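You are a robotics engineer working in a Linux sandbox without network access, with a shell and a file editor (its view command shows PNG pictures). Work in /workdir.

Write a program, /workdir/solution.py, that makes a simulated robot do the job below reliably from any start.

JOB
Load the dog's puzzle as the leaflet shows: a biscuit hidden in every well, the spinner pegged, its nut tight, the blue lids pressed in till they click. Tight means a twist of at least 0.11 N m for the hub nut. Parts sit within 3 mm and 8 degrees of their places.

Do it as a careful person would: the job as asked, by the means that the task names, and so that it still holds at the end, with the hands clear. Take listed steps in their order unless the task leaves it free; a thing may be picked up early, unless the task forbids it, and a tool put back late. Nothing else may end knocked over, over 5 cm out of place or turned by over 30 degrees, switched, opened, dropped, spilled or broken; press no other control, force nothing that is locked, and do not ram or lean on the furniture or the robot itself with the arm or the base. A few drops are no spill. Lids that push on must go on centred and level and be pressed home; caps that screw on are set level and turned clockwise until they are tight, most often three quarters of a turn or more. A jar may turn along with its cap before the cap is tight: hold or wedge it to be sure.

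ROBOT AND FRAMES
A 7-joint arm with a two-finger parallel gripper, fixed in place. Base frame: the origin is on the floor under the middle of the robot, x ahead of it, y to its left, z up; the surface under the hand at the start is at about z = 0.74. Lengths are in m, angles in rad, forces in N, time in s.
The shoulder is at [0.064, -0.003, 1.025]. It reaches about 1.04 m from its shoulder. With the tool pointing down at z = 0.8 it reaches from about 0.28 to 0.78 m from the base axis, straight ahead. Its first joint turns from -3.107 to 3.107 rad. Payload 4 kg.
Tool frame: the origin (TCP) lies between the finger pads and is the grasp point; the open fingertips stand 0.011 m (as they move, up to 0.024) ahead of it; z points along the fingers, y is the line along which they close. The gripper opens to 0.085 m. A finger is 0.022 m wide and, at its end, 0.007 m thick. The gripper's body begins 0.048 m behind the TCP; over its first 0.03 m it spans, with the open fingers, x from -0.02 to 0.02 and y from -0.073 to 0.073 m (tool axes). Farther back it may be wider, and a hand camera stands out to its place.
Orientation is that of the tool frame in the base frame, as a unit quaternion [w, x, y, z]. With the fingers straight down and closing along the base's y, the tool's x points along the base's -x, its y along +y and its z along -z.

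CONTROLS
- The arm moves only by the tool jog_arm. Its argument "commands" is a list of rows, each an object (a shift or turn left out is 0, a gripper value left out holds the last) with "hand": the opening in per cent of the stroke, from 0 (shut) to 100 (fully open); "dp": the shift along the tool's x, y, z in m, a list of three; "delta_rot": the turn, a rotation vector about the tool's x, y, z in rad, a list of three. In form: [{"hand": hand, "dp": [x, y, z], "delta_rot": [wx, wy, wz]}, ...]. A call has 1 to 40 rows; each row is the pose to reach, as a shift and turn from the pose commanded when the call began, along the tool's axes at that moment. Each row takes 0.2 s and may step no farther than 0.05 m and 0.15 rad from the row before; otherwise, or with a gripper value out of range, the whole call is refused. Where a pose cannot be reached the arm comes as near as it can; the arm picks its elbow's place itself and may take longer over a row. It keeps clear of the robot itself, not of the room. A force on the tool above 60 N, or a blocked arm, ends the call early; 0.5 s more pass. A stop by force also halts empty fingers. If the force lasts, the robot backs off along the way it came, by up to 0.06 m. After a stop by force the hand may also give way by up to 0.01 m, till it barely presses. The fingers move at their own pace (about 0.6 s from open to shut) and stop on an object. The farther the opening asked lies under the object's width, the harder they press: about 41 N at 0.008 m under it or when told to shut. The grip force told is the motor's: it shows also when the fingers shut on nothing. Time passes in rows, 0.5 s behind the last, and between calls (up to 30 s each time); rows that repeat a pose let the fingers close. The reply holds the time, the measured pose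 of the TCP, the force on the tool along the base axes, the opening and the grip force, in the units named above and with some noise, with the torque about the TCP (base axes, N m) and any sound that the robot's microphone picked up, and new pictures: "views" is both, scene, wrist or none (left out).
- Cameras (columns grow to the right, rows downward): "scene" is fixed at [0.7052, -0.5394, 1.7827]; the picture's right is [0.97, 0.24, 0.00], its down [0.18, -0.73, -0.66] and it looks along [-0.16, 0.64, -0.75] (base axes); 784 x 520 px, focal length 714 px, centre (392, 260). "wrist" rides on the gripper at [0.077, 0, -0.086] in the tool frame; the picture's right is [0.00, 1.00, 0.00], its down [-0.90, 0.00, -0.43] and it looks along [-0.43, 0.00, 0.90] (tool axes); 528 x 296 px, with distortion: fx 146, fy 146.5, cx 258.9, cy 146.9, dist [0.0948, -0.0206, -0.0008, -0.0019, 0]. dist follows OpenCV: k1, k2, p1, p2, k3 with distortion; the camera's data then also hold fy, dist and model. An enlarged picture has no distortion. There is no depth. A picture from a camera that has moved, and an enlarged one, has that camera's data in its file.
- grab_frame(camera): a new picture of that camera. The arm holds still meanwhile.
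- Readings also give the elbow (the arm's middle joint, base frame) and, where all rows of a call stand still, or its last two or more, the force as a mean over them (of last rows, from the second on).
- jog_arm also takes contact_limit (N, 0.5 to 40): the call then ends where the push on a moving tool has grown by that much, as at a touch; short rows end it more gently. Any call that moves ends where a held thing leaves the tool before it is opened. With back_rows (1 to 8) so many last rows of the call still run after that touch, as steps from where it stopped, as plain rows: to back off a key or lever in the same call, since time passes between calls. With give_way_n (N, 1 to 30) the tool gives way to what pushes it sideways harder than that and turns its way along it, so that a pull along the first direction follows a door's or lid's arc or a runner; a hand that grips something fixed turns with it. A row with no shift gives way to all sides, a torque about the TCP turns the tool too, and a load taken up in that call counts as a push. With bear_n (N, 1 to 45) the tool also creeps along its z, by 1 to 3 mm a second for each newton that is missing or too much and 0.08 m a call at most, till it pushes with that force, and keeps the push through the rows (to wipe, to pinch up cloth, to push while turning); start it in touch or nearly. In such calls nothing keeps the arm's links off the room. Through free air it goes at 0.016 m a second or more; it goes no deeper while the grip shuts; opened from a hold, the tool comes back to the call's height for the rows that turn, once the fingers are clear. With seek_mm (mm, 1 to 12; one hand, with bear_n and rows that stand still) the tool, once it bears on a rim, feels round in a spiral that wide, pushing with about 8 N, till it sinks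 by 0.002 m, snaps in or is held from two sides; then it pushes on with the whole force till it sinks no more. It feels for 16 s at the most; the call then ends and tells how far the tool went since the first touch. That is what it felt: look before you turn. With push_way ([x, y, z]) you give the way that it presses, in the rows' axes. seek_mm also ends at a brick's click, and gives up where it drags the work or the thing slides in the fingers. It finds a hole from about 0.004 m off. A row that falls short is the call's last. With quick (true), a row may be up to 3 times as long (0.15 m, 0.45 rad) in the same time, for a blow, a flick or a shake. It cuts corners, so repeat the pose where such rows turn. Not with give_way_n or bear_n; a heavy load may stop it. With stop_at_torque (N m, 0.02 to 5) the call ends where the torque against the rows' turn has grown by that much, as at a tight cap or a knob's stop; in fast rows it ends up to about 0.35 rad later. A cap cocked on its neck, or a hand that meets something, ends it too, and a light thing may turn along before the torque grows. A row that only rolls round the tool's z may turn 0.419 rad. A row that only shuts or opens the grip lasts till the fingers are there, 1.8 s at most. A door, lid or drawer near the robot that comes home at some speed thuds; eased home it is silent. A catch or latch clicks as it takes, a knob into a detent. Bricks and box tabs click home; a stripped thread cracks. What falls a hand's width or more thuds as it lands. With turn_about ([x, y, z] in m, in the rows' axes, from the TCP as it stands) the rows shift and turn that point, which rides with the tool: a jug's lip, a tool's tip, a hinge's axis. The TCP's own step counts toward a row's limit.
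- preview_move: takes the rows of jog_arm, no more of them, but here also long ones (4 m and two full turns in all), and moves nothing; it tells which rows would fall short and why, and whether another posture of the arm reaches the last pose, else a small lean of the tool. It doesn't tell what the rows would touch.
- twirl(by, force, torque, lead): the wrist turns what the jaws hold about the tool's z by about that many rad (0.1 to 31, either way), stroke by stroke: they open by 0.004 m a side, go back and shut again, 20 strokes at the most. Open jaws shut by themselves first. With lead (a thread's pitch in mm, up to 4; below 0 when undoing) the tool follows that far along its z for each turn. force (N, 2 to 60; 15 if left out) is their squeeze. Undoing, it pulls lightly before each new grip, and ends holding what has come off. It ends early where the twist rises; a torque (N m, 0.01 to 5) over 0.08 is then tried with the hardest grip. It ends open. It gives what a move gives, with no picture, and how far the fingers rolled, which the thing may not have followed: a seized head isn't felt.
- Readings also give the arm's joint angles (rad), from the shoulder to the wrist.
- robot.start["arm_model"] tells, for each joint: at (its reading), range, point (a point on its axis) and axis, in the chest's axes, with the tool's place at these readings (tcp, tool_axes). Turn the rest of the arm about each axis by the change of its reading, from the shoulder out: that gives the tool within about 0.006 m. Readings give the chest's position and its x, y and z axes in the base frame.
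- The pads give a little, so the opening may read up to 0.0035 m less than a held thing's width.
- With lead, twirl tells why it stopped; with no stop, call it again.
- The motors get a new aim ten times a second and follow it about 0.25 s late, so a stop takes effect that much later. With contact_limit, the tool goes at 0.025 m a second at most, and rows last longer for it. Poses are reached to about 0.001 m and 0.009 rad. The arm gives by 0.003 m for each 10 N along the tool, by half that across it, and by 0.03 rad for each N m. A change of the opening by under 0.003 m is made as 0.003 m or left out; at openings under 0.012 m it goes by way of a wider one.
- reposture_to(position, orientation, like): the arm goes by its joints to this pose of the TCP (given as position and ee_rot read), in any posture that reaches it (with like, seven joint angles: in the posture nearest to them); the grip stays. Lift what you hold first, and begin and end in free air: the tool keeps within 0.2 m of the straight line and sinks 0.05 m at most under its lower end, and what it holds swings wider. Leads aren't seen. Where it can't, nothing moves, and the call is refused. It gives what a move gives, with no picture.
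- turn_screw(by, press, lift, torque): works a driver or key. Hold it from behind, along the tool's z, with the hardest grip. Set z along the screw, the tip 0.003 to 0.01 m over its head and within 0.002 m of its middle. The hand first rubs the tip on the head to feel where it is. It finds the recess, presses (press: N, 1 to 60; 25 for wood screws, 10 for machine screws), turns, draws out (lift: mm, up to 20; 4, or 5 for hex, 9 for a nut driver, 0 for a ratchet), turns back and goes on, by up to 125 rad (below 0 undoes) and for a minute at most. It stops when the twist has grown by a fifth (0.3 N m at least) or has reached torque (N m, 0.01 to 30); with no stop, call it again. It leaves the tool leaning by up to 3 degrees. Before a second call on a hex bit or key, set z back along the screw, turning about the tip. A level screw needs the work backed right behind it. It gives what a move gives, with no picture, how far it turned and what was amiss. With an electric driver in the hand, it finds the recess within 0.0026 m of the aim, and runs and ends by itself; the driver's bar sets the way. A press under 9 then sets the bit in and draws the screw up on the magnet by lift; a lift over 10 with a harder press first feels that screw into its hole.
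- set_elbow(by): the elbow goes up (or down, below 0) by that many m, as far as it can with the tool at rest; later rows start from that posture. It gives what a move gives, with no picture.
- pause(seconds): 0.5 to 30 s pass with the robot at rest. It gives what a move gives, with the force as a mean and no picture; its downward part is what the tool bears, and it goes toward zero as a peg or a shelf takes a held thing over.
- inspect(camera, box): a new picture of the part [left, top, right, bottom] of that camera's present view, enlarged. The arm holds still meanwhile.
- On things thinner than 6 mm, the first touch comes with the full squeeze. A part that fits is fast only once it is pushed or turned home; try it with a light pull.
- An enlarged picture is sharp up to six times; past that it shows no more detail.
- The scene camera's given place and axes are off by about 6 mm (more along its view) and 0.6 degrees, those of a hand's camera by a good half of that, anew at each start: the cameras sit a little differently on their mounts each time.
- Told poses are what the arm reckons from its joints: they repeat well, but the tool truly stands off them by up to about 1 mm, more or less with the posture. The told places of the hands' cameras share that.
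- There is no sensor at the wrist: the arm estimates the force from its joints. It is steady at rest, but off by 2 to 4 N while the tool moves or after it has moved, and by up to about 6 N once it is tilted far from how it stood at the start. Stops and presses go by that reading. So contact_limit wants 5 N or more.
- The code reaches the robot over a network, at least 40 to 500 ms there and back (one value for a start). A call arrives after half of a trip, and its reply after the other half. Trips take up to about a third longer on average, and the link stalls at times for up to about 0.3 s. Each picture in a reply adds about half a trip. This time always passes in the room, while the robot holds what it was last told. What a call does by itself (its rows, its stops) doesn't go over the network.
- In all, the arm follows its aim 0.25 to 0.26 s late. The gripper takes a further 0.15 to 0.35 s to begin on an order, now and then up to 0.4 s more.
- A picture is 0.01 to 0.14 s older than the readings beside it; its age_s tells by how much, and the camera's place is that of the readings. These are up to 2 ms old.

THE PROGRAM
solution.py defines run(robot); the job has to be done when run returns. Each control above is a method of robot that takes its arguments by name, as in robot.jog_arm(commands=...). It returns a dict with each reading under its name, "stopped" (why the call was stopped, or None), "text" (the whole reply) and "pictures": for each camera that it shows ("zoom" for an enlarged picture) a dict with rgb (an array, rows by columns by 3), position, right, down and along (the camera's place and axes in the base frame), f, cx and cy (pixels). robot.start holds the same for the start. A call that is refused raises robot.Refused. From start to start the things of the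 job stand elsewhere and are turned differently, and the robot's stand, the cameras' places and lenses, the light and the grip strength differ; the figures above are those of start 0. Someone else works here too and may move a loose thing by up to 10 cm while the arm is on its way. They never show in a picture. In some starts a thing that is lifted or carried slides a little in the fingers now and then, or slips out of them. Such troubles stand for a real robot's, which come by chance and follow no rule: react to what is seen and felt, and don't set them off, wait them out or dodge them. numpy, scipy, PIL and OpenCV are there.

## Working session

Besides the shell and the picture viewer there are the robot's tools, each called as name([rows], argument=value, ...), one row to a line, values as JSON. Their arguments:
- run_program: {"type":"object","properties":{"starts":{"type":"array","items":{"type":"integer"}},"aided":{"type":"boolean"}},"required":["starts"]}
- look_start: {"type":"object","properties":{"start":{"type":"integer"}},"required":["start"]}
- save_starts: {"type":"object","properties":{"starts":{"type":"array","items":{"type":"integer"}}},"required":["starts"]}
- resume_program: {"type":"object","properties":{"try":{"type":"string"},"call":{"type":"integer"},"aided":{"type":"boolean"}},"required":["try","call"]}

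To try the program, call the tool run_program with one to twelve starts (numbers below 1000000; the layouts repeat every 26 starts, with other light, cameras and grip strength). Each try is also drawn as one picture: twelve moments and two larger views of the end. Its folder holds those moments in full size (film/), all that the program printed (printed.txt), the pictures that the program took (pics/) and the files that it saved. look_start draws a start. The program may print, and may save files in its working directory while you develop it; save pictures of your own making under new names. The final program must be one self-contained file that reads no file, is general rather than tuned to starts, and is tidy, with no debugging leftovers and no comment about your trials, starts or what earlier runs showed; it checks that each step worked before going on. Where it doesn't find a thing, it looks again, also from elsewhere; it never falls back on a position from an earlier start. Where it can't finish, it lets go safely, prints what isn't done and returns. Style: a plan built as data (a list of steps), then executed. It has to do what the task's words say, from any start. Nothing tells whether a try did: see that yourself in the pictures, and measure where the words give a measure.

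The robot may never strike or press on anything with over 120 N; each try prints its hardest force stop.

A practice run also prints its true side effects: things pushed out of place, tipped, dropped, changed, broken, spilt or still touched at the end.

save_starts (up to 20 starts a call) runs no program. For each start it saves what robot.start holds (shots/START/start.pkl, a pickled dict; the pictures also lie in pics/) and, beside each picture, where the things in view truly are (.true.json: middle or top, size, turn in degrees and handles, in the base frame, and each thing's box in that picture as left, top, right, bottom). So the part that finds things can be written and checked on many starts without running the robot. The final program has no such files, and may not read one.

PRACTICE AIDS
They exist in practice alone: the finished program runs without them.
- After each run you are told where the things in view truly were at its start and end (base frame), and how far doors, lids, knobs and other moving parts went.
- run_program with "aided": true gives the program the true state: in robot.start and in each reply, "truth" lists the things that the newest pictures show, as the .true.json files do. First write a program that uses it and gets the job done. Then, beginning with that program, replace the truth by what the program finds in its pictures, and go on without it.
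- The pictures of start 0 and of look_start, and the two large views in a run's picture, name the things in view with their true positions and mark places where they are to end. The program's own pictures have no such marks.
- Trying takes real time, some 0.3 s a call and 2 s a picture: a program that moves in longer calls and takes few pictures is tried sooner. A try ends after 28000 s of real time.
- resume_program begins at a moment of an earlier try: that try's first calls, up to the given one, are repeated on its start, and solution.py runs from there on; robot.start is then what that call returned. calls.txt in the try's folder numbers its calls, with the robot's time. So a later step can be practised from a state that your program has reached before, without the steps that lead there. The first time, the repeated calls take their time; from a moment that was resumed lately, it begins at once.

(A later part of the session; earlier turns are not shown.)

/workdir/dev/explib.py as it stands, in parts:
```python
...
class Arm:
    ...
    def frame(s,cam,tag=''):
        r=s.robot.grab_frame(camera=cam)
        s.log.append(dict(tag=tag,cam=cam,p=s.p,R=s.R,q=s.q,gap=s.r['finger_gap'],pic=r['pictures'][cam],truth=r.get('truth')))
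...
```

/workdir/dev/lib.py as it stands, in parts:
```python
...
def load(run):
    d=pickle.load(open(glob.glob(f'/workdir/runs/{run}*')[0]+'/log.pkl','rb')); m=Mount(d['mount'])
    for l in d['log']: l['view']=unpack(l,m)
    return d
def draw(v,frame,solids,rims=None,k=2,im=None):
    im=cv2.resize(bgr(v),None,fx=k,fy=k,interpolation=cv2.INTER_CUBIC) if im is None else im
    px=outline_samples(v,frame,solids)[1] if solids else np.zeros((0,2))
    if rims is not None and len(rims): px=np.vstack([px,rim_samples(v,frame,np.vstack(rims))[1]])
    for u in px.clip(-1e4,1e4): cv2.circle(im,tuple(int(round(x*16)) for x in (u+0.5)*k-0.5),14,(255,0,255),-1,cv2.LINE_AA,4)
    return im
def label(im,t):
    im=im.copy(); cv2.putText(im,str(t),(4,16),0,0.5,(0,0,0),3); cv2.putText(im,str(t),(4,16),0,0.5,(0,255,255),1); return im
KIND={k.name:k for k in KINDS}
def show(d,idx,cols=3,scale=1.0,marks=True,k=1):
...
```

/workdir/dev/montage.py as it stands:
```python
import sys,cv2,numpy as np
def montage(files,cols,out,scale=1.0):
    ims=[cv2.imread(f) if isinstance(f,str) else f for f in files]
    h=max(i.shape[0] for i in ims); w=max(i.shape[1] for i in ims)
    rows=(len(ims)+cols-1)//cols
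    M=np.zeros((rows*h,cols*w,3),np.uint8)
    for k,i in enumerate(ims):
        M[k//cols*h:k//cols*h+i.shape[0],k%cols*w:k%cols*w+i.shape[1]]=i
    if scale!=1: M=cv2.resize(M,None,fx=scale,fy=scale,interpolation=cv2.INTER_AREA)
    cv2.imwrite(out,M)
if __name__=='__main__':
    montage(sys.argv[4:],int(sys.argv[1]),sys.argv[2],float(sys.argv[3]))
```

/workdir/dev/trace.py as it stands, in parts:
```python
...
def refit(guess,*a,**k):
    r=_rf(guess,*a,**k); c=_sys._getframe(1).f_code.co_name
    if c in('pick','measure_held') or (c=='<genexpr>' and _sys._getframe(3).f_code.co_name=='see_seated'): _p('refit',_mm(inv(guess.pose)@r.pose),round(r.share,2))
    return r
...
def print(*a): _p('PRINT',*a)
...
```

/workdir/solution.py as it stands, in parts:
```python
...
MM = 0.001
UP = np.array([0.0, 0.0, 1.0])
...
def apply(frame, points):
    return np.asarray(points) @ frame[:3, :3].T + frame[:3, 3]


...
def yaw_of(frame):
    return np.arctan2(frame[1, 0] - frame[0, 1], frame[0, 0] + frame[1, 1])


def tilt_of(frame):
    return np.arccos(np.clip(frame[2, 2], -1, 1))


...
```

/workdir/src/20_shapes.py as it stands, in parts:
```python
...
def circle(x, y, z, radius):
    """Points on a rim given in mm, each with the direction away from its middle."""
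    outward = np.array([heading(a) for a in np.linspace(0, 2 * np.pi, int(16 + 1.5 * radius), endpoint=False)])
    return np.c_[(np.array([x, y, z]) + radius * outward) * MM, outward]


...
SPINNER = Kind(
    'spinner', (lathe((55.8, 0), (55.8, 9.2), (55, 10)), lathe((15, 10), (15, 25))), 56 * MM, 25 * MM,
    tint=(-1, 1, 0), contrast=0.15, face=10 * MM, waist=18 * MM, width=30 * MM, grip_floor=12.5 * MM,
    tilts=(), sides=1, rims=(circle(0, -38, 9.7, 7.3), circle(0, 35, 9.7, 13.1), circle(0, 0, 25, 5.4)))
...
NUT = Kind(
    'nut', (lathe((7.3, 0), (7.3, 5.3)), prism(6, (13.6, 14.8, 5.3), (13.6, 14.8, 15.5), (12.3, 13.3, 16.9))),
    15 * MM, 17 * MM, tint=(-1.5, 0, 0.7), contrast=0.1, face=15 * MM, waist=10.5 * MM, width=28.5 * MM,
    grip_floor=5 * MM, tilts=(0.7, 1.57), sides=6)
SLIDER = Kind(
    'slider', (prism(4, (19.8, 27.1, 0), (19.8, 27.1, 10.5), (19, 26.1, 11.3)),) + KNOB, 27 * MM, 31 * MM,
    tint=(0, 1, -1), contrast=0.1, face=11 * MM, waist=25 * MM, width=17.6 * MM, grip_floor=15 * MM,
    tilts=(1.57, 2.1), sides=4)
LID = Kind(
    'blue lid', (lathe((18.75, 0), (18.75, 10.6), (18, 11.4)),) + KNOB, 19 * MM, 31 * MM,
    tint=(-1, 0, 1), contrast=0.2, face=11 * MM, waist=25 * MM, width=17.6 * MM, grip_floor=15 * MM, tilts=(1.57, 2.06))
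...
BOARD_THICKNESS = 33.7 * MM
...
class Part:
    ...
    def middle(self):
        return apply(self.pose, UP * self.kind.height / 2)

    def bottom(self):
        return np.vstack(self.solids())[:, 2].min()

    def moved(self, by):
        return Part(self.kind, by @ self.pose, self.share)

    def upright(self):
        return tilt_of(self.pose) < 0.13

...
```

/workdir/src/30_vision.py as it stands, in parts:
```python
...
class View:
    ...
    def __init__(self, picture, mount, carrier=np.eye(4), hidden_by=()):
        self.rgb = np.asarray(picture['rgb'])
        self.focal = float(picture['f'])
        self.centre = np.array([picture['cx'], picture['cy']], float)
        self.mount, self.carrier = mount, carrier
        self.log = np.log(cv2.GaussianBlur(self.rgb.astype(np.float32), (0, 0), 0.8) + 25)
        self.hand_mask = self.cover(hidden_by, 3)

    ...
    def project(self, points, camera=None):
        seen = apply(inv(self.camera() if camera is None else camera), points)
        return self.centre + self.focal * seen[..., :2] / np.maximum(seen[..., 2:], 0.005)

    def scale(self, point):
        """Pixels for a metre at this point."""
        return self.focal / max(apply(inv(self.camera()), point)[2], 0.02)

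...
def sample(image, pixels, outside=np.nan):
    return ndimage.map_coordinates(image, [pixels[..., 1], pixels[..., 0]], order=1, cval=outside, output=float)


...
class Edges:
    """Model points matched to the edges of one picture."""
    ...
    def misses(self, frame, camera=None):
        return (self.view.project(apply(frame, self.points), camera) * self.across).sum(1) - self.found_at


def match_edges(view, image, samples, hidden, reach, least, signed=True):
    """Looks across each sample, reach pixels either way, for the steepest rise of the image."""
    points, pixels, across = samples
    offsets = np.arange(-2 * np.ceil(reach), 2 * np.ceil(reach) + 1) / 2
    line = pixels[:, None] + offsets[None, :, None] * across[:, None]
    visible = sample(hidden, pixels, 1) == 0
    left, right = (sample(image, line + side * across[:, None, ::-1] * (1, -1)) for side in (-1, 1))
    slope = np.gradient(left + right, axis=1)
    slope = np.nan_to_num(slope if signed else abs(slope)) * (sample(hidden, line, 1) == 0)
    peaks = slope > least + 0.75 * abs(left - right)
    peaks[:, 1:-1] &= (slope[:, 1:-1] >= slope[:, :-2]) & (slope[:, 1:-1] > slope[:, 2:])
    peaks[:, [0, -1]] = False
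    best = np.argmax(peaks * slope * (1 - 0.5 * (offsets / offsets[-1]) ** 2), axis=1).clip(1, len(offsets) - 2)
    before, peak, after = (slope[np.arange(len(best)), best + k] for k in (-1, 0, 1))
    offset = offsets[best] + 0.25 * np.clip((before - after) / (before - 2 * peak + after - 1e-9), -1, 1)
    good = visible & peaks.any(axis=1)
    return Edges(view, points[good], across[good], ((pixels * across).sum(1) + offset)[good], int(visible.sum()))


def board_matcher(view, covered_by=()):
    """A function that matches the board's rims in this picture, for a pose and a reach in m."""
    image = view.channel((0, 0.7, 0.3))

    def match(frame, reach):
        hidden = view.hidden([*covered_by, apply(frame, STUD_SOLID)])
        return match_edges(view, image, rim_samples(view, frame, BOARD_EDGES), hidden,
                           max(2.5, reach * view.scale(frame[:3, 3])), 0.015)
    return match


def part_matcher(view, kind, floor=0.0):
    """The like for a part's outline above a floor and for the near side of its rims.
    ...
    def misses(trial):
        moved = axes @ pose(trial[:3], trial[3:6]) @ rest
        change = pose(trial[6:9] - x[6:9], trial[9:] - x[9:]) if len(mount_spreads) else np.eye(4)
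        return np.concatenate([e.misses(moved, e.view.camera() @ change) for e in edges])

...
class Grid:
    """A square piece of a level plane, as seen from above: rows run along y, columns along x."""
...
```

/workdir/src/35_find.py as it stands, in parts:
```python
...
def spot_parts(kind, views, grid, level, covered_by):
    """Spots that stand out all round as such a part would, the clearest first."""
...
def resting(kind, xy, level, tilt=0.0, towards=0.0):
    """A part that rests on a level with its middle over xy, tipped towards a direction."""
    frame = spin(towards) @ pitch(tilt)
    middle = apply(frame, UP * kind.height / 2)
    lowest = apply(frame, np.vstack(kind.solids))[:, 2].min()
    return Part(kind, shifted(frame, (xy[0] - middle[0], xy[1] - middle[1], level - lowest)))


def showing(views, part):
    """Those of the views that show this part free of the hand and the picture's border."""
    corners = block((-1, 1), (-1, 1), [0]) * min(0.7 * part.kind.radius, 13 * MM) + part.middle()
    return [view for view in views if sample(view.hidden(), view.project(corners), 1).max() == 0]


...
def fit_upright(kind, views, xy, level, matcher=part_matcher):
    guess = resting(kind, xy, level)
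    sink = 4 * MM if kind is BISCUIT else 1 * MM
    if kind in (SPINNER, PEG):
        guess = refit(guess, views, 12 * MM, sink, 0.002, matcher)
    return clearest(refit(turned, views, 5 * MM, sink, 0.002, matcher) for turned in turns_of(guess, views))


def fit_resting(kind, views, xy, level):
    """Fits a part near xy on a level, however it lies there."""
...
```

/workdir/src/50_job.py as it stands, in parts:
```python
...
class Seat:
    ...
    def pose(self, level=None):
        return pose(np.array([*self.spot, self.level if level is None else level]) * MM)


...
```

```bash
cd /workdir/dev && python - <<'E'
exec(open('lib.py').read())
d=load('015')
show(d,[122,123,124,125,126,136],3,1.0)
E
sed -n '572,617p' ../runs/015*/trace.txt | cut -c1-170
```

```text
    measured <blue lid [473.3 203.8 738.6] [-0. -0.  0.] 0.76>
      #125 measure
    measured <blue lid [472.8 203.3 736.8] [-0.  0.  0.] 0.72>
    lower True off [-0.  -0.4 -0.5] [ 0. -0. -0.] part 
    #126 pick
    refit [ 0.1 -0.5  0. ] [-0. -0. -0.] 0.86
  held [-0.2  0.8 39. ] [ 0.  0. 30.] gap 0.0176 lean 0.0
  set_in blue lid@(18, -40) t=1361 call=720
      #127 measure_held
      refit [-0.5  0.2 -0.5] [0.1 0.5 0. ] 0.86
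    measure_held -> True
      #128 shares [0.95]
    fit_board [ 0.7 -0.  -0. ] [ 0.  -0.  -0.1]
    peck [0. 0.] True [ 18.9 -39.8  -2.6] [-0.4 -0.  59.9] F [1.6 0.2 1.9]
  ! 732 jog_arm {'bear_n': 15} F [-2.7, -3.5, 13.6] gap 0.0176 [ 18.9 -40.1  -3.1] [-0.1 -0.2 59.8] 
  ! 733 jog_arm {'bear_n': 25} F [-6.7, -5.8, 22.7] gap 0.0176 [ 18.5 -41.4  -4.2] [-0.1 -0.4 59.8] 
  ! 734 jog_arm {'bear_n': 35} F [-5.2, -7.3, 24.6] gap 0.0176 [ 18.6 -40.7 -11. ] [-0.  -0.1 59.8] heard: snap
  ! 735 jog_arm {'bear_n': 45} F [-10.1, -11.5, 42.3] gap 0.0176 [ 18.6 -40.6 -11. ] [ 0.1 -0.1 59.8] 
    #129 see_seated
    refit [0.2 0.7 0.2] [-0.4 -0.1  0. ] 0.83
  see_seated -> <blue lid [ 18.2 -39.3  -7.8] [-0.4 -0.1  0. ] 0.83>
press_in blue lid@(65, -40) t=1385 call=738
  choose -> <blue lid [620.9  58.  739.1] [-0.  0.  0.] 0.65>
  pick <blue lid [620.9  58.  739.1] [-0.  0.  0.] 0.65> [513.7 302.3 771.5] [ -0.   -0.  -46.8] t=1385 call=738
      #130 measure
    measured <blue lid [620.7  58.4 739.9] [ 0. -0. -0.] 1.00>
      #131 measure
    measured <blue lid [620.7  58.4 739.7] [-0. -0. -0.] 0.93>
    lower True off [-0.1  0.4  0.6] [-0.1  0.2  0.1] part 
    #132 pick
    refit [-0.4 -1.1 -0.4] [0.  0.1 0. ] 0.77
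  held [-0.7  0.6 39.4] [ 0.2 -0.3  9.9] gap 0.0176 lean 0.0
  set_in blue lid@(65, -40) t=1407 call=751
      #133 measure_held
      refit [-0.6  0.  -1.2] [-0.2  0.7  0. ] 0.9
    measure_held -> True
      #134 shares [0.996]
    fit_board [-0.  -0.1 -0. ] [-0.   0.  -0.1]
    peck [0. 0.] True [ 65.  -39.6  -3.2] [-0.  -0.1 39.8] F [2.4 0.1 1.2]
  ! 763 jog_arm {'bear_n': 15} F [-0.5, -2.2, 9.2] gap 0.0176 [ 65.2 -39.6  -6.1] [-0.  -0.1 39.8] 
  ! 764 jog_arm {'bear_n': 25} F [-5.3, -6.0, 22.4] gap 0.0176 [ 65.1 -39.9  -7.5] [ 0.1 -0.1 39.8] heard: snap
  ! 765 jog_arm {'bear_n': 35} F [-5.7, -6.4, 29.4] gap 0.0172 [ 65.6 -39.2 -11. ] [ 0.2  0.  39.9] 
  ! 766 jog_arm {'bear_n': 45} F [-9.8, -9.2, 42.7] gap 0.0172 [ 65.6 -39.2 -11.1] [ 0.2  0.  39.9] 
    #135 see_seated
    refit [0.4 0.8 1.2] [-0.6  0.1  0. ] 0.94
  see_seated -> <blue lid [ 65.4 -39.2  -6.8] [-0.6  0.1  0. ] 0.94>
```

View /workdir/tmp/m.png

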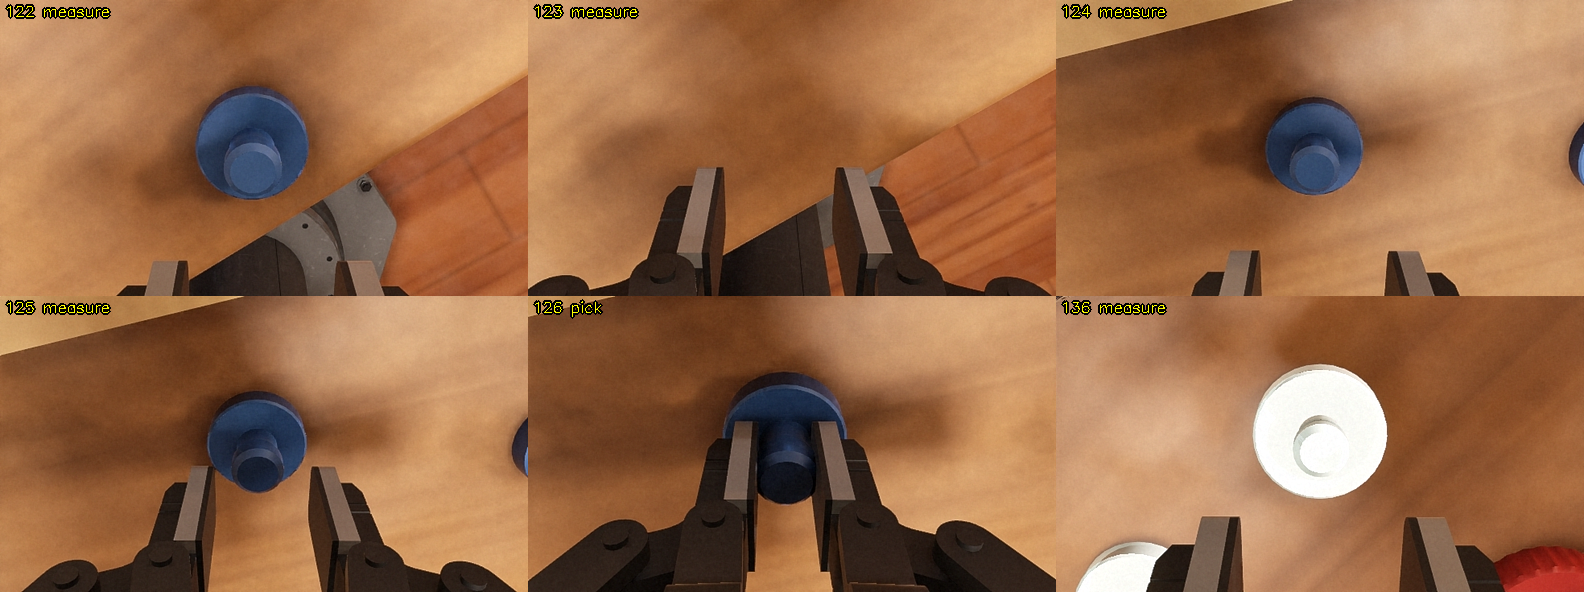

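```bash
cd /workdir/dev && python - <<'E'
exec(open('lib.py').read())
d=load('015')
print([ (i,l['tag']) for i,l in enumerate(d['log']) if 136<i<150])
show(d,range(137,149),3,1.0)
E
```

```text
[(137, 'tile'), (138, 'tile'), (139, 'tile'), (140, 'tile'), (141, 'tile'), (142, 'tile'), (143, 'tile'), (144, 'tile'), (145, 'tile'), (146, 'tile'), (147, 'tile'), (148, 'tile'), (149, 'tile')]
```

View /workdir/tmp/m.png

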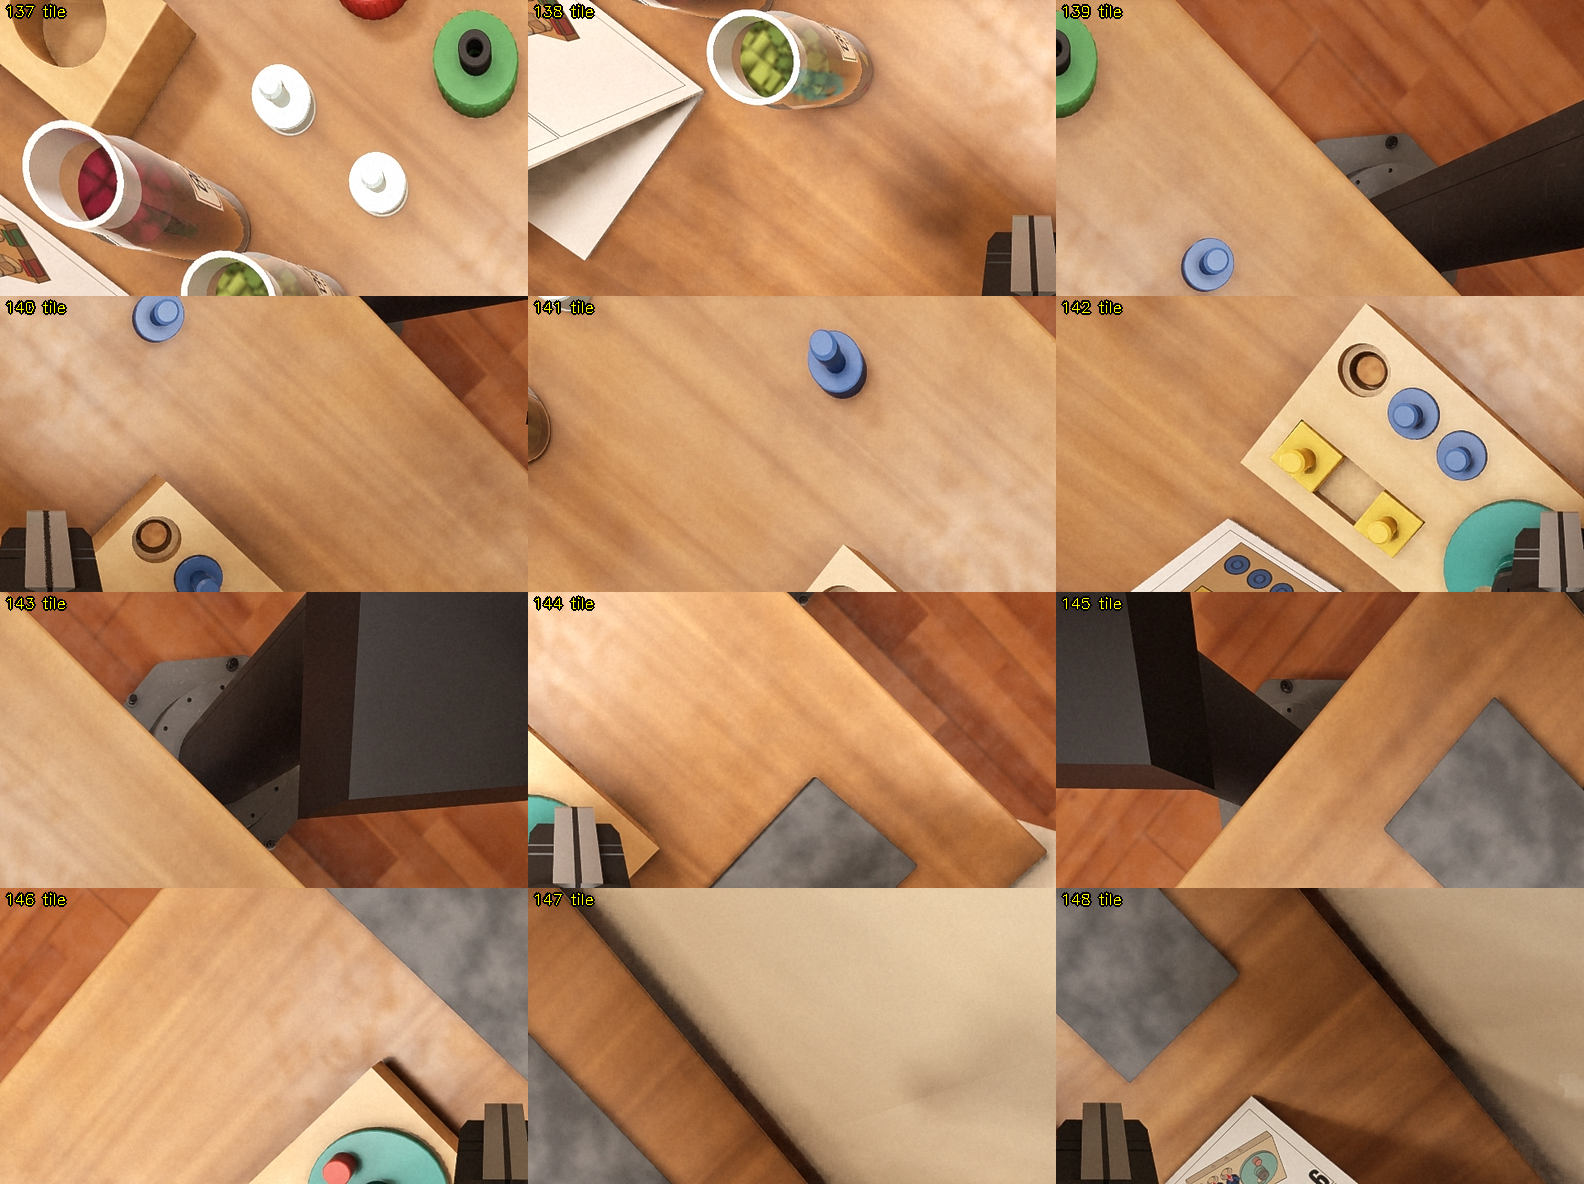

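```bash
cd /workdir/dev && python - <<'E'
exec(open('lib.py').read())
d=load('015')
tiles=[d['log'][i]['view'] for i in range(137,149)]
table=d['board'][2,3]-BOARD_THICKNESS
xy=np.array([0.5335,0.098])
near=showing(tiles,resting(LID,xy,table)); print([tiles.index(v)+137 for v in near])
up=fit_upright(LID,near,xy,table); print(up.pose[:3,3],up.share)
grid=Grid(d['board'][:3,3],0.56,2*MM)
sp=spot_parts(LID,tiles,grid,table,[])[:5]; print(sp)
for s in sp[:2]:
    near=showing(tiles,resting(LID,s,table)); print([tiles.index(v)+137 for v in near])
    up=fit_upright(LID,near,s,table); print(up.pose[:3,3],up.share)
    r=fit_resting(LID,near,s,table); print(r.pose[:3,3],tilt_of(r.pose),r.share)
print([(i,l['tag']) for i,l in enumerate(d['log']) if l['held'] and l['held'][0]=='slider' and l['tag']!='fit_board'])
E
grep -n -A22 'place slider@(104.0, 40)' ../runs/015*/trace.txt | head -36 | cut -c1-150
```

```text
[139, 141]
[0.5331 0.0975 0.7395] 0.7078754578754578
[[ 0.5323  0.0971]
 [ 0.4883  0.3411]
 [ 0.5223  0.3051]
 [ 0.7143  0.0271]
 [ 0.7743 -0.0309]]
[139, 141]
[0.5331 0.0975 0.7395] 0.7078754578754578
[0.5346 0.1011 0.7515] 2.4231293313441844 0.8329729729729729
[142]
[0.4879 0.3395 0.7394] 0.575
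[0.4802 0.3376 0.7663] 2.443637128977948 1.0
[(72, 'measure_held'), (78, 'measure_held'), (79, 'measure_held'), (80, 'measure_held'), (82, 'measure_held'), (83, 'measure_held'), (85, 'measure_held'), (86, 'measure_held'), (88, 'measure_held'), (90, 'measure_held'), (91, 'measure_held'), (93, 'measure_held'), (95, 'measure_held'), (97, 'measure_held'), (99, 'measure_held'), (100, 'measure_held'), (101, 'measure_held')]
254:place slider@(104.0, 40) t=691 call=327
255-  choose -> <slider [534.2 113.4 739.8] [ 0.   0.  32.2] 0.77>
256-  pick <slider [534.2 113.4 739.8] [ 0.   0.  32.2] 0.77> [597.9 327.8 767. ] [ -0.  -0. -47.] t=691 call=327
257-      #75 measure
258-    measured <slider [534.  113.8 741.5] [ 0.   0.  32.2] 0.74>
259-      #76 measure
260-    measured <slider [534.5 114.5 743.2] [ 0.   0.  32.3] 0.83>
261-    lower True off [-0.3 -0.6 -0. ] [ 0.  -0.1 -0.3] part 
262-    #77 pick
263-    refit [ 0.2  0.  -0.2] [-0.   0.  -0.2] 0.8
264-  held [ 0.6  0.5 39.8] [  0.    0.1 -12.3] gap 0.0172 lean 0.0
265-  set_in slider@(104.0, 40) t=713 call=340
266-      #78 measure_held
267-      refit [-1.6  0.  -3.3] [-0.2  1.4  2.9] 0.72
268-      refit [-2.1  0.2 -3.7] [-0.5  2.2  2.2] 0.74
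269-      refit [-1.8  1.4 -1.8] [  8.4  10.2 -22.2] 0.54
270-      refit [-1.4 -0.4 -0.8] [1.5 2.8 5.4] 0.15
271-      refit [-0.5  2.1 -5. ] [-0.5 -0.1 23.2] 0.75
272-      refit [ 5. -1. -2.] [-2.6  0.  -0.8] 0.69
273-      refit [3.  1.3 3.5] [ 3.4  0.3 -2. ] 0.21
274-      refit [ 2.1  0.8 -0. ] [  0.7  -2.5 -12.9] 0.1
275-      refit [ 3.1 -1.9 -0.5] [-3.   1.9  8.6] 0.39
276-      refit [-10.3   1.8  -2.5] [ 1.9 13.   2.8] 0.74
--
377:place slider@(104.0, 40) t=969 call=503
378-  set_in slider@(104.0, 40) t=969 call=503
379-      #90 measure_held
380-      refit [ 0.2 -0.7  1.5] [-0.9 -0.1  1.9] 0.86
381-    measure_held -> False
382-      #91 measure_held
383-      refit [-0.1 -0.2  0.1] [-0.5 -0.2  0.2] 0.81
384-    measure_held -> True
385-      #92 shares [0.98]
386-    fit_board [-0.1  0.5 -0. ] [-0. -0. -0.]
387-    peck [0. 0.] True [104.2  40.6  -2.2] [  -0.4   -0.1 -179.7] F [ 1.  -0.3  4.6]
388-      ! 518 jog_arm {'bear_n': 10} F [-0.5, -1.7, 9.1] gap 0.0172 [104.2  40.6  -2.3] [  -0.5    0.2 -179.7] 
```

```bash
cd /workdir/dev && python - <<'E'
exec(open('lib.py').read())
d=load('015')
L=d['log']
def crop(i,frame,kind,half=70,k=3):
    v=L[i]['view']; im=draw(v,frame,kind.solids,kind.rims,k)
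    c=(v.project(apply(frame,UP*kind.height/2))*k).astype(int); h=int(v.scale(frame[:3,3])*(kind.radius+0.012)*k)
    im=cv2.getRectSubPix(im,(2*h,2*h),(float(c[0]),float(c[1])))
    return label(cv2.resize(im,(400,400)),i)
ims=[]
tiles=[L[i]['view'] for i in (139,141)]
table=d['board'][2,3]-BOARD_THICKNESS
up=fit_upright(LID,tiles,np.array([0.5335,0.098]),table)
ims+=[crop(i,up.pose,LID) for i in (139,141)]
p=refit(resting(SLIDER,(0.534,0.114),table).moved(np.eye(4)),[L[75]['view']],.003,.0001,.001)
p=fit_upright(SLIDER,[L[75]['view'],L[76]['view']],np.array((0.534,0.114)),table); print(p.pose[:3,3],p.share)
ims+=[crop(i,p.pose,SLIDER) for i in (75,76,77)]
for i in (78,79,72):
    ims.append(crop(i,L[i]['view'].carrier@L[i]['held'][1],SLIDER))
montage(ims,4,'/workdir/tmp/m.png',1.0)
E
```

```text
[0.5339 0.1139 0.7411] 0.7725940400586224
```

View /workdir/tmp/m.png

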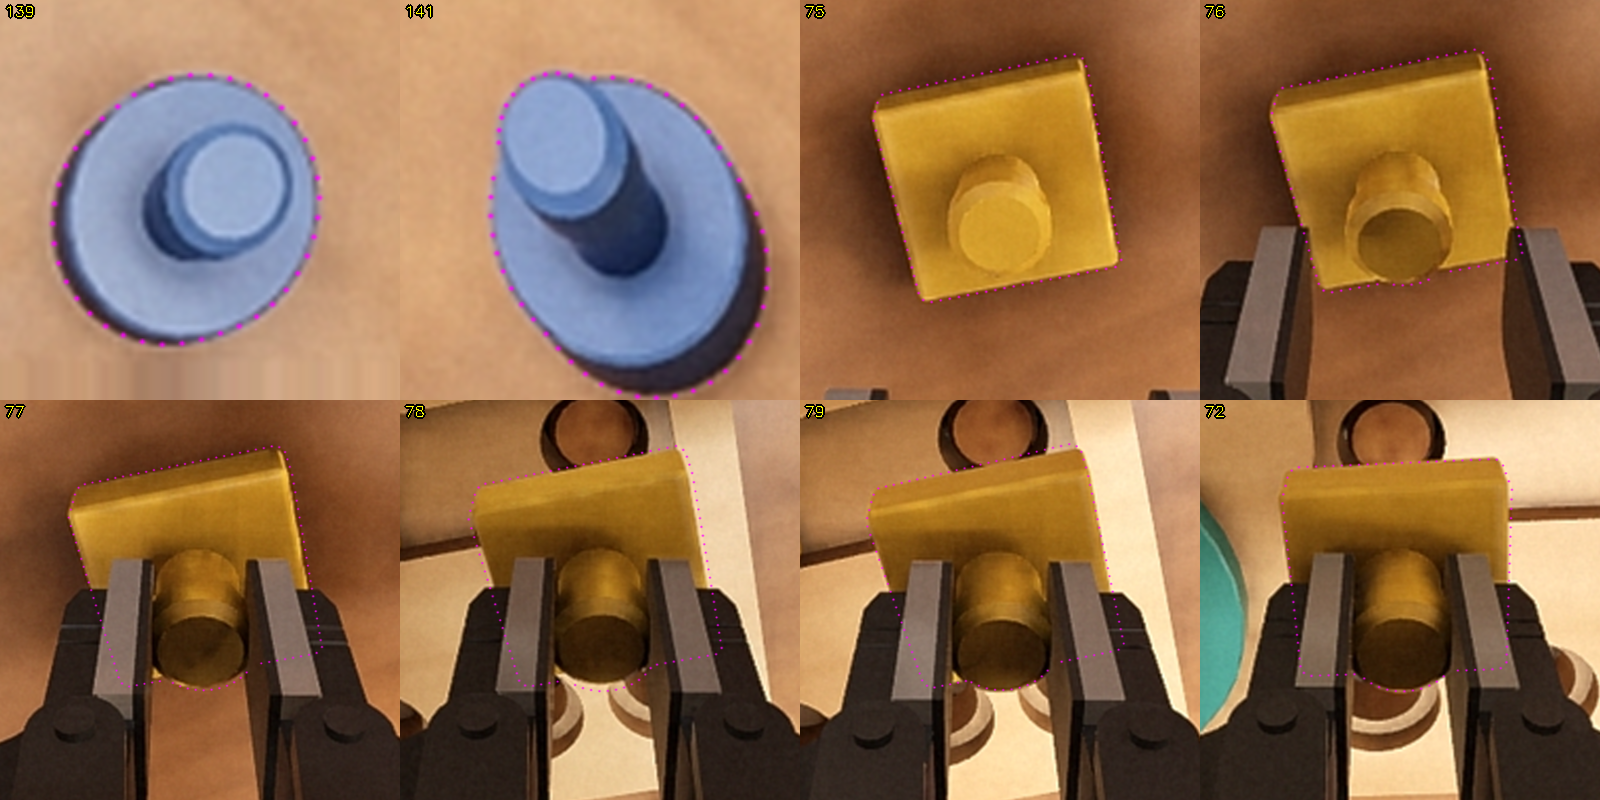

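```bash
cd /workdir/dev && cat > t_held.py <<'E'
exec(open('lib.py').read())
def evaluate(runs,verbose=True):
  for run in runs:
    d=load(run); L=d['log']; table=d['board'][2,3]-BOARD_THICKNESS
    for i,l in enumerate(L):
        if l['tag']!='pick' or i+1>=len(L): continue
        nxt=next((m for m in L[i+1:i+3] if m['held']),None)
        if nxt is None: continue
        kind=KIND[nxt['held'][0]]; hold=nxt['held'][1]
        row=[]
        for m in (L[i-2],L[i-1],l,nxt):
            v=m['view']; exp=Part(kind,(v.carrier if m is nxt else l['view'].carrier)@hold)
            f=refit(exp,[v],3*MM,5*MM,0.002)
            ref=v.carrier if m is nxt else l['view'].carrier
            dd=(inv(ref)@f.pose-hold)[:3,3]*1000
            row.append(f"{dd[0]:5.1f} {dd[1]:5.1f} {dd[2]:5.1f} {np.degrees(yaw_of(inv(exp.pose)@f.pose)):5.1f} {f.share:.2f}")
        print(f'{i:3d} {kind.name[:6]:6s} z0={1000*(Part(kind,l["view"].carrier@hold).bottom()-table):4.1f} |',' | '.join(row))
if __name__=='__main__': evaluate(sys.argv[1:])
E
python t_held.py 015
```

```text
 23 biscui z0=-0.1 |   0.1  -0.3  -0.9   0.0 0.94 |  -0.3  -0.2   0.5   0.0 0.86 |   0.2  -0.0  -0.3  -0.0 0.96 |  -0.2   0.1   0.1  -0.0 0.98
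 29 biscui z0=-0.1 |  -0.8  -0.3   2.3  -0.0 0.75 |  -0.0  -0.4   0.1  -0.0 0.82 |   0.2   0.0  -0.2  -0.0 0.94 |  -0.1   0.1   0.1   0.0 0.83
 35 spinne z0=-0.3 |  -0.1   0.2  -0.1   0.1 0.93 |  -0.1   0.2   0.1  -0.1 0.92 |  -0.0   0.0   0.0  -0.0 0.88 |  -0.7   0.4   0.6   2.4 0.82
 44 peg    z0=-1.0 |   0.4  -0.2  -0.4   0.0 0.96 |   0.3  -0.7   0.1   0.0 0.99 |   0.0  -0.0  -0.1  -0.0 0.97 |  -0.4   0.1   0.4  -0.0 1.00
 50 nut    z0=-1.9 |   0.7  -0.5  -1.7   0.5 0.80 |  -0.5  -0.7   1.0   0.9 0.74 |   1.3   0.0  -1.4  -0.1 0.58 |   0.1   0.1  -0.3   0.8 0.73
 58 biscui z0= 0.2 |  -0.1  -0.1  -0.9  -0.0 0.91 |  -0.3  -0.3   0.2   0.0 0.86 |   0.2  -0.0  -0.3  -0.0 0.93 |  -0.5   0.0   0.5   0.0 0.88
 64 biscui z0= 6.0 |   0.1  -0.5  -0.7   0.0 0.83 |   0.4  -0.8  -0.4  -0.0 0.86 |   0.2  -0.0  -0.3   0.0 0.89 |  -0.9   0.1   1.1   0.0 0.95
 71 slider z0=-1.4 |  -0.1  -0.3  -0.2   1.2 0.73 |  -0.4   0.1   0.4   1.0 0.86 |  -0.6  -0.3   0.8   1.0 0.73 |  -1.0  -0.1   1.6   1.5 0.89
 77 slider z0= 3.7 |   0.1   0.1  -1.2   0.2 0.99 |  -0.3   0.1   0.8   0.3 0.91 |  -1.4   0.5   3.5   0.1 0.86 |  -2.0   0.2   4.6   2.2 0.74
106 biscui z0=-0.2 |   0.3  -0.2  -0.7   0.0 0.89 |  -0.1  -0.2   0.2  -0.0 0.86 |   0.0   0.0  -0.0   0.0 0.97 |  -0.5   0.0   0.5  -0.0 0.90
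112 biscui z0=-0.1 |   0.4  -0.1  -0.4  -0.0 0.93 |   0.3  -0.3  -0.3   0.0 0.81 |  -0.3  -0.0   0.4   0.0 0.92 |  -0.3   0.1   0.4  -0.0 0.94
118 biscui z0= 1.2 |  -0.5  -0.4   0.0   0.0 0.72 |  -5.3   0.9   5.1   0.0 0.62 |  -0.7  -0.0   0.9   0.0 0.82 |  -0.8  -0.0   1.0  -0.0 0.92
126 blue l z0=-2.4 |   0.1  -0.5   0.3  -0.0 0.73 |  -0.0  -0.3   0.5   0.0 0.68 |   0.0   0.0  -0.0  -0.0 0.88 |  -0.4  -0.3   0.8   0.0 0.83
132 blue l z0= 0.0 |   0.7  -1.0  -0.9   0.0 1.00 |   0.2  -0.9   0.3  -0.0 0.89 |  -0.6  -0.0   1.3  -0.0 0.88 |  -0.7  -0.2   1.7   0.0 0.92
```

```bash
cd /workdir && cp -r src /tmp/src_015 && python - <<'E'
import re
p='src/30_vision.py'; s=open(p).read()
s=s.replace("""        self.log = np.log(cv2.GaussianBlur(self.rgb.astype(np.float32), (0, 0), 0.8) + 25)
""","""        self.smooth = cv2.GaussianBlur(self.rgb.astype(np.float32), (0, 0), 0.8)
        self.log = np.log(self.smooth + 25)
""")
old=s[s.index("def match_edges("):s.index("def board_matcher(")]
new='''def peak_offsets(values, best, offsets):
    """The offsets of the peaks that each row of values has at best, between the samples."""
    best = best.clip(1, len(offsets) - 2)
    before, peak, after = (values[np.arange(len(best)), best + k] for k in (-1, 0, 1))
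    return offsets[best] + 0.25 * np.clip((before - after) / (before - 2 * peak + after - 1e-9), -1, 1)


def match_edges(view, image, samples, hidden, reach, least, signed=True):
    """Looks across each sample, reach pixels either way, for the steepest rise of the image.

    The edge is then put where the colour changes fastest near there, which is the same against any ground.
    """
    points, pixels, across = samples
    offsets = np.arange(-2 * np.ceil(reach), 2 * np.ceil(reach) + 1) / 2
    line = pixels[:, None] + offsets[None, :, None] * across[:, None]
    beside = across[:, None, ::-1] * (1, -1)
    visible = sample(hidden, pixels, 1) == 0
    left, right = sample(image, line - beside), sample(image, line + beside)
    slope = np.gradient(left + right, axis=1)
    slope = np.nan_to_num(slope if signed else abs(slope)) * (sample(hidden, line, 1) == 0)
    peaks = slope > least + 0.75 * abs(left - right)
    peaks[:, 1:-1] &= (slope[:, 1:-1] >= slope[:, :-2]) & (slope[:, 1:-1] > slope[:, 2:])
    peaks[:, [0, -1]] = False
    best = np.argmax(peaks * slope * (1 - 0.5 * (offsets / offsets[-1]) ** 2), axis=1)
    near = np.arange(-NEAR, NEAR+1) / 2
    line = (pixels + offsets[best, None] * across)[:, None] + near[None, :, None] * across[:, None]
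    colours = np.array([sample(view.smooth[..., c], line - beside, 0) + sample(view.smooth[..., c], line + beside, 0) for c in range(3)])
    change = norm(np.gradient(colours ** GAMMA, axis=2), axis=0)
    offset = offsets[best] + peak_offsets(change, (change * np.exp(-(near / WIDE) ** 2)).argmax(axis=1), near)
    good = visible & peaks.any(axis=1)
    return Edges(view, points[good], across[good], ((pixels * across).sum(1) + offset)[good], int(visible.sum()))


NEAR, GAMMA, WIDE = 5, 1.0, 3.0


'''
s=s.replace(old,new); open(p,'w').write(s)
E
cd dev && python t_held.py 015
```

```text
 23 biscui z0=-0.1 |   0.2  -0.3  -1.0   0.0 0.93 |  -0.2  -0.2   0.3   0.0 0.85 |   0.3   0.0  -0.5  -0.0 0.96 |   0.2   0.1  -0.4  -0.0 0.99
 29 biscui z0=-0.1 |  -0.8  -0.2   2.1  -0.0 0.75 |   0.1  -0.4  -0.1   0.0 0.82 |   0.2   0.0  -0.3   0.0 0.94 |   0.1   0.1  -0.2   0.0 0.83
 35 spinne z0=-0.3 |  -0.0   0.3   0.1   0.6 0.82 |  -0.2   0.3   0.2   0.8 0.79 |  -0.1   0.1   0.1   0.8 0.73 |  -0.1   0.2  -0.1   1.4 0.81
 44 peg    z0=-1.0 |   0.9  -0.2  -1.9   0.0 1.00 |   0.8  -0.7  -0.8   0.0 1.00 |   0.5  -0.0  -0.8   0.0 0.98 |   0.4  -0.0  -0.7   0.0 1.00
 50 nut    z0=-1.9 |   1.1  -0.5  -3.1   0.2 0.90 |   0.5  -0.7  -1.0   0.5 0.82 |   1.9   0.1  -2.4   0.0 0.59 |   0.4   0.1  -1.0   0.6 0.78
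 58 biscui z0= 0.2 |  -0.1  -0.1  -0.8  -0.0 0.91 |  -0.2  -0.3   0.0   0.0 0.87 |   0.2  -0.0  -0.3  -0.0 0.93 |  -0.1   0.0   0.1   0.0 0.84
 64 biscui z0= 6.0 |  -0.0  -0.5  -0.3   0.0 0.81 |   0.3  -0.8  -0.3  -0.0 0.86 |   0.1   0.0  -0.2   0.0 0.90 |  -0.5   0.1   0.6   0.0 0.94
 71 slider z0=-1.4 |  -0.0  -0.6   0.7   1.5 0.98 |  -0.2  -0.6   0.6   1.9 0.94 |   0.1  -0.2  -0.3   1.3 0.96 |  -0.1  -0.1   0.5   1.6 0.94
 77 slider z0= 3.7 |  -2.1   0.1   4.8   0.3 0.99 |  -2.4   0.0   4.8   0.3 0.96 |  -2.5   0.1   4.5  -0.1 0.82 |  -2.6  -0.0   5.0  -0.0 0.94
106 biscui z0=-0.2 |   0.3  -0.2  -0.9   0.0 0.89 |   0.0  -0.2  -0.1  -0.0 0.86 |   0.1  -0.0  -0.3   0.0 0.96 |  -0.1   0.0   0.0   0.0 0.91
112 biscui z0=-0.1 |   0.4  -0.1  -0.6  -0.0 0.93 |   0.4  -0.3  -0.4   0.0 0.82 |  -0.2  -0.0   0.3   0.0 0.92 |  -0.1   0.1   0.0  -0.0 0.93
118 biscui z0= 1.2 |  -0.5  -0.3   0.7   0.0 0.71 |  -5.6   0.9   5.4   0.0 0.62 |  -0.7   0.0   0.9   0.0 0.78 |  -0.7   0.0   0.8  -0.0 0.92
126 blue l z0=-2.4 |   1.3  -0.6  -2.6  -0.0 0.90 |   1.1  -0.5  -1.7   0.0 0.86 |   0.9  -0.2  -1.6  -0.0 0.98 |   0.9  -0.4  -1.6  -0.0 0.92
132 blue l z0= 0.0 |   0.6  -1.0  -0.8  -0.0 0.99 |   0.2  -0.9   0.2  -0.0 0.94 |  -0.3  -0.2   0.6  -0.0 0.93 |  -0.4  -0.1   0.7  -0.0 0.89
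```

```bash
cd /workdir/dev && cat >> lib.py <<'E'
def crop(v,part,text='',size=400,k=4,margin=0.008,edges=True,matcher=None):
    kind=part.kind; frame=part.pose
    im=draw(v,frame,kind.solids,kind.rims,k)
    if edges:
        e=(matcher or part_matcher)(v,kind)(frame,1*MM); px=v.project(apply(frame,e.points))-e.misses(frame)[:,None]*e.across
        for u in px: cv2.circle(im,tuple(int(round(x*16)) for x in (u+0.5)*k-0.5),16,(0,255,0),-1,cv2.LINE_AA,4)
    c=(v.project(part.middle())*k); h=int(v.scale(part.middle())*(max(kind.radius,kind.height/2)+margin)*k)
    im=cv2.getRectSubPix(im,(2*h,2*h),(float(c[0]),float(c[1])))
    return label(cv2.resize(im,(size,size),interpolation=cv2.INTER_AREA),text)
E
python - <<'E'
exec(open('lib.py').read())
d=load('015'); L=d['log']; table=d['board'][2,3]-BOARD_THICKNESS
ims=[]
for i,kind in ((50,NUT),(35,SPINNER)):
    hold=L[i+1]['held'][1]
    for m in (i-2,i-1,i,i+1):
        v=L[m]['view']; exp=Part(kind,(v.carrier if m==i+1 else L[i]['view'].carrier)@hold)
        f=refit(exp,[v],3*MM,5*MM,0.002)
        ims.append(crop(v,f,f'{m} {f.share:.2f}',480))
montage(ims,4,'/workdir/tmp/m.png',1.0)
E
```

```text
(no output)
```

View /workdir/tmp/m.png

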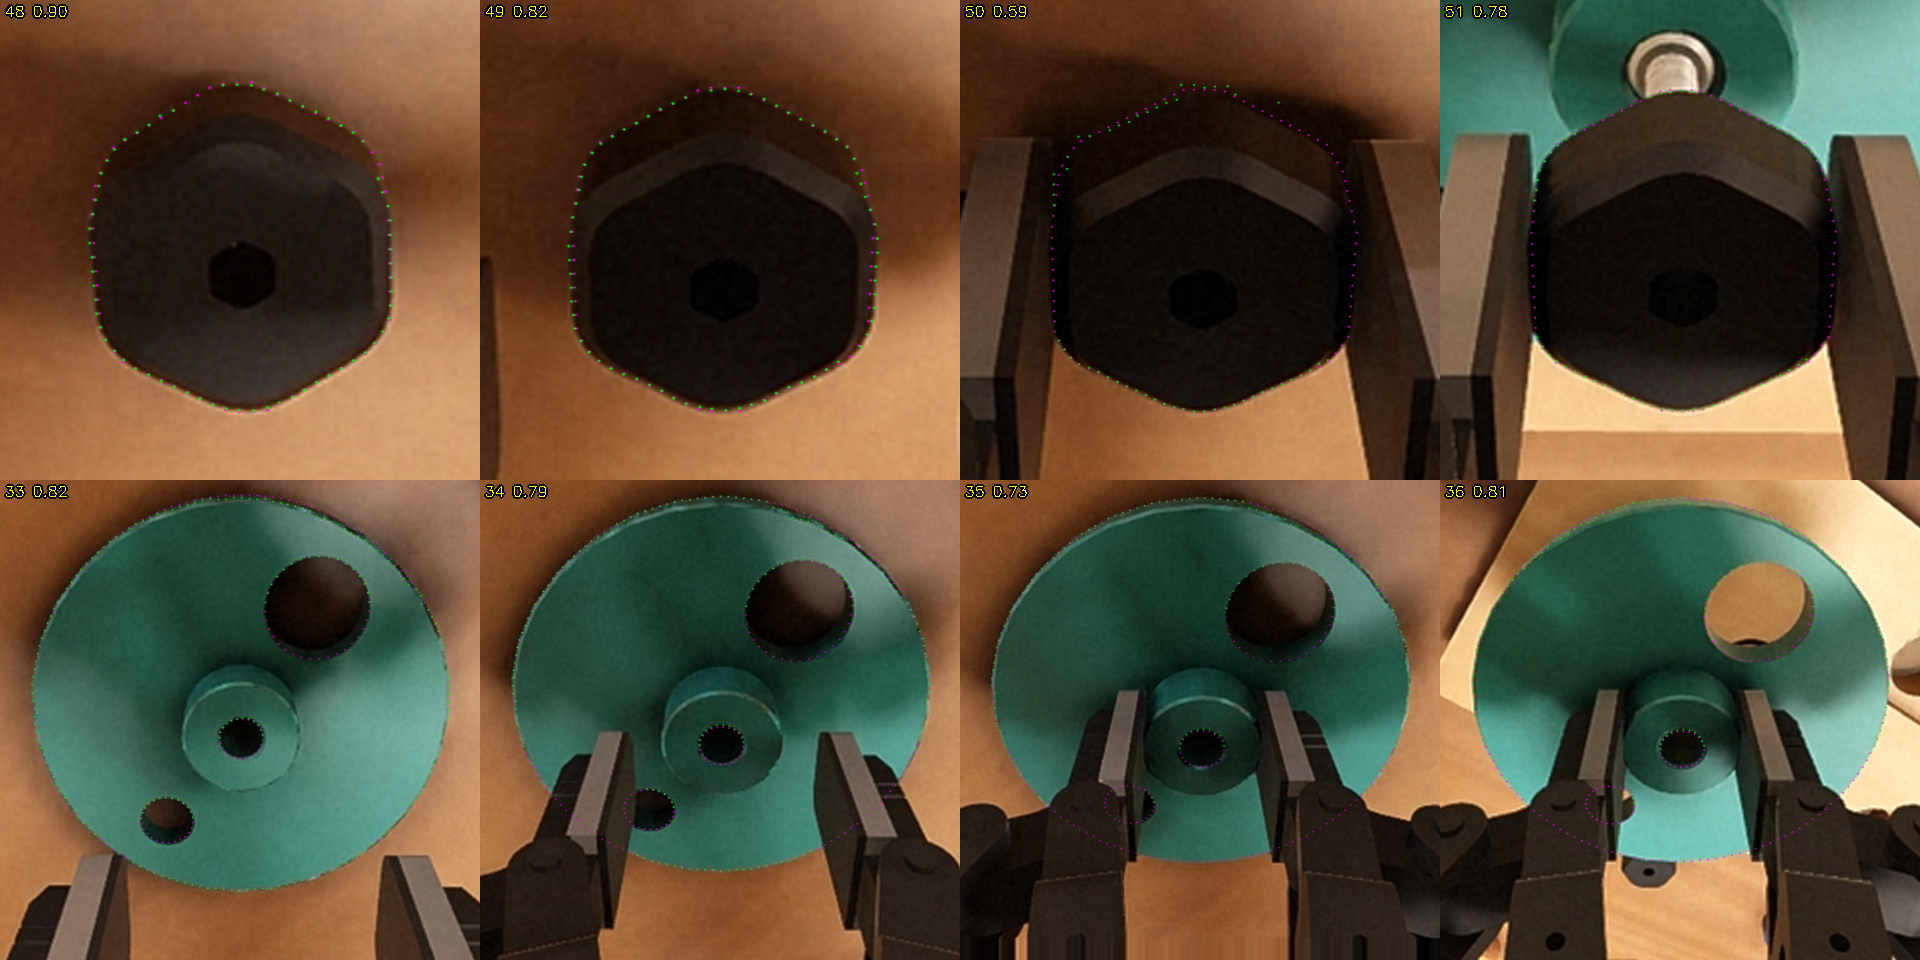

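```bash
cd /workdir/dev && cat > t_model.py <<'E'
exec(open('lib.py').read())
from collections import defaultdict
R=defaultdict(list); Z=defaultdict(list)
for run in sys.argv[1:]:
    d=load(run); L=d['log']; table=d['board'][2,3]-BOARD_THICKNESS
    for i,l in enumerate(L):
        if l['tag']!='pick' or i+1>=len(L): continue
        nxt=next((m for m in L[i+1:i+3] if m['held']),None)
        if nxt is None: continue
        kind=KIND[nxt['held'][0]]; exp=Part(kind,l['view'].carrier@nxt['held'][1])
        if not exp.upright(): continue
        vs=[L[i-2]['view'],L[i-1]['view']]
        f=refit(exp,vs,3*MM,5*MM,0.002); Z[kind.name].append(round(1000*(f.pose[2,3]-table),1))
        if f.pose[2,3]-table>0.004: continue
        f.pose[2,3]=table
        for v in vs:
            g=refit(f,[v],2*MM,1e-6,0.0001)
            e=part_matcher(v,kind)(g.pose,1*MM); m=-e.misses(g.pose)/v.scale(g.middle())*1000
            for p,x in zip(e.points,m): R[kind.name,round(p[2]*1000),round(norm(p[:2])*1000) if kind not in(SLIDER,NUT) and not(kind is SPINNER and 20<norm(p[:2])*1000<50) else 0].append(x)
for k in sorted(R):
    if len(R[k])>12: print(k,len(R[k]),'inside by %.2f sd %.2f'%(np.median(R[k]),1.48*np.median(abs(R[k]-np.median(R[k])))))
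print(dict(Z))
E
python t_model.py 015
```

```text
('biscuit', 2, 12) 292 inside by -0.01 sd 0.11
('biscuit', 13, 12) 380 inside by -0.01 sd 0.09
('biscuit', 15, 10) 183 inside by 0.03 sd 0.08
('blue lid', 0, 19) 126 inside by 0.02 sd 0.14
('blue lid', 11, 19) 142 inside by -0.05 sd 0.17
('blue lid', 29, 9) 24 inside by 0.08 sd 0.15
('nut', 5, 0) 45 inside by 0.02 sd 0.18
('nut', 15, 0) 15 inside by -0.01 sd 0.17
('nut', 16, 0) 67 inside by -0.08 sd 0.25
('peg', 1, 7) 29 inside by -0.02 sd 0.13
('peg', 26, 10) 25 inside by -0.05 sd 0.09
('peg', 42, 10) 61 inside by -0.04 sd 0.08
('slider', 0, 0) 90 inside by 0.13 sd 0.13
('slider', 10, 0) 154 inside by 0.11 sd 0.19
('slider', 11, 0) 33 inside by 0.11 sd 0.09
('spinner', 0, 56) 88 inside by 0.79 sd 0.81
('spinner', 9, 56) 182 inside by 0.05 sd 0.19
('spinner', 10, 0) 54 inside by 0.13 sd 0.11
('spinner', 25, 5) 24 inside by 0.38 sd 0.37
{'biscuit': [np.float64(-0.5), np.float64(-0.4), np.float64(-0.0), np.float64(5.3), np.float64(0.0), np.float64(0.4), np.float64(1.6)], 'spinner': [np.float64(-0.4)], 'peg': [np.float64(-0.9)], 'nut': [np.float64(-0.7)], 'slider': [np.float64(-1.8), np.float64(-1.3)], 'blue lid': [np.float64(-0.5), np.float64(0.3)]}
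```

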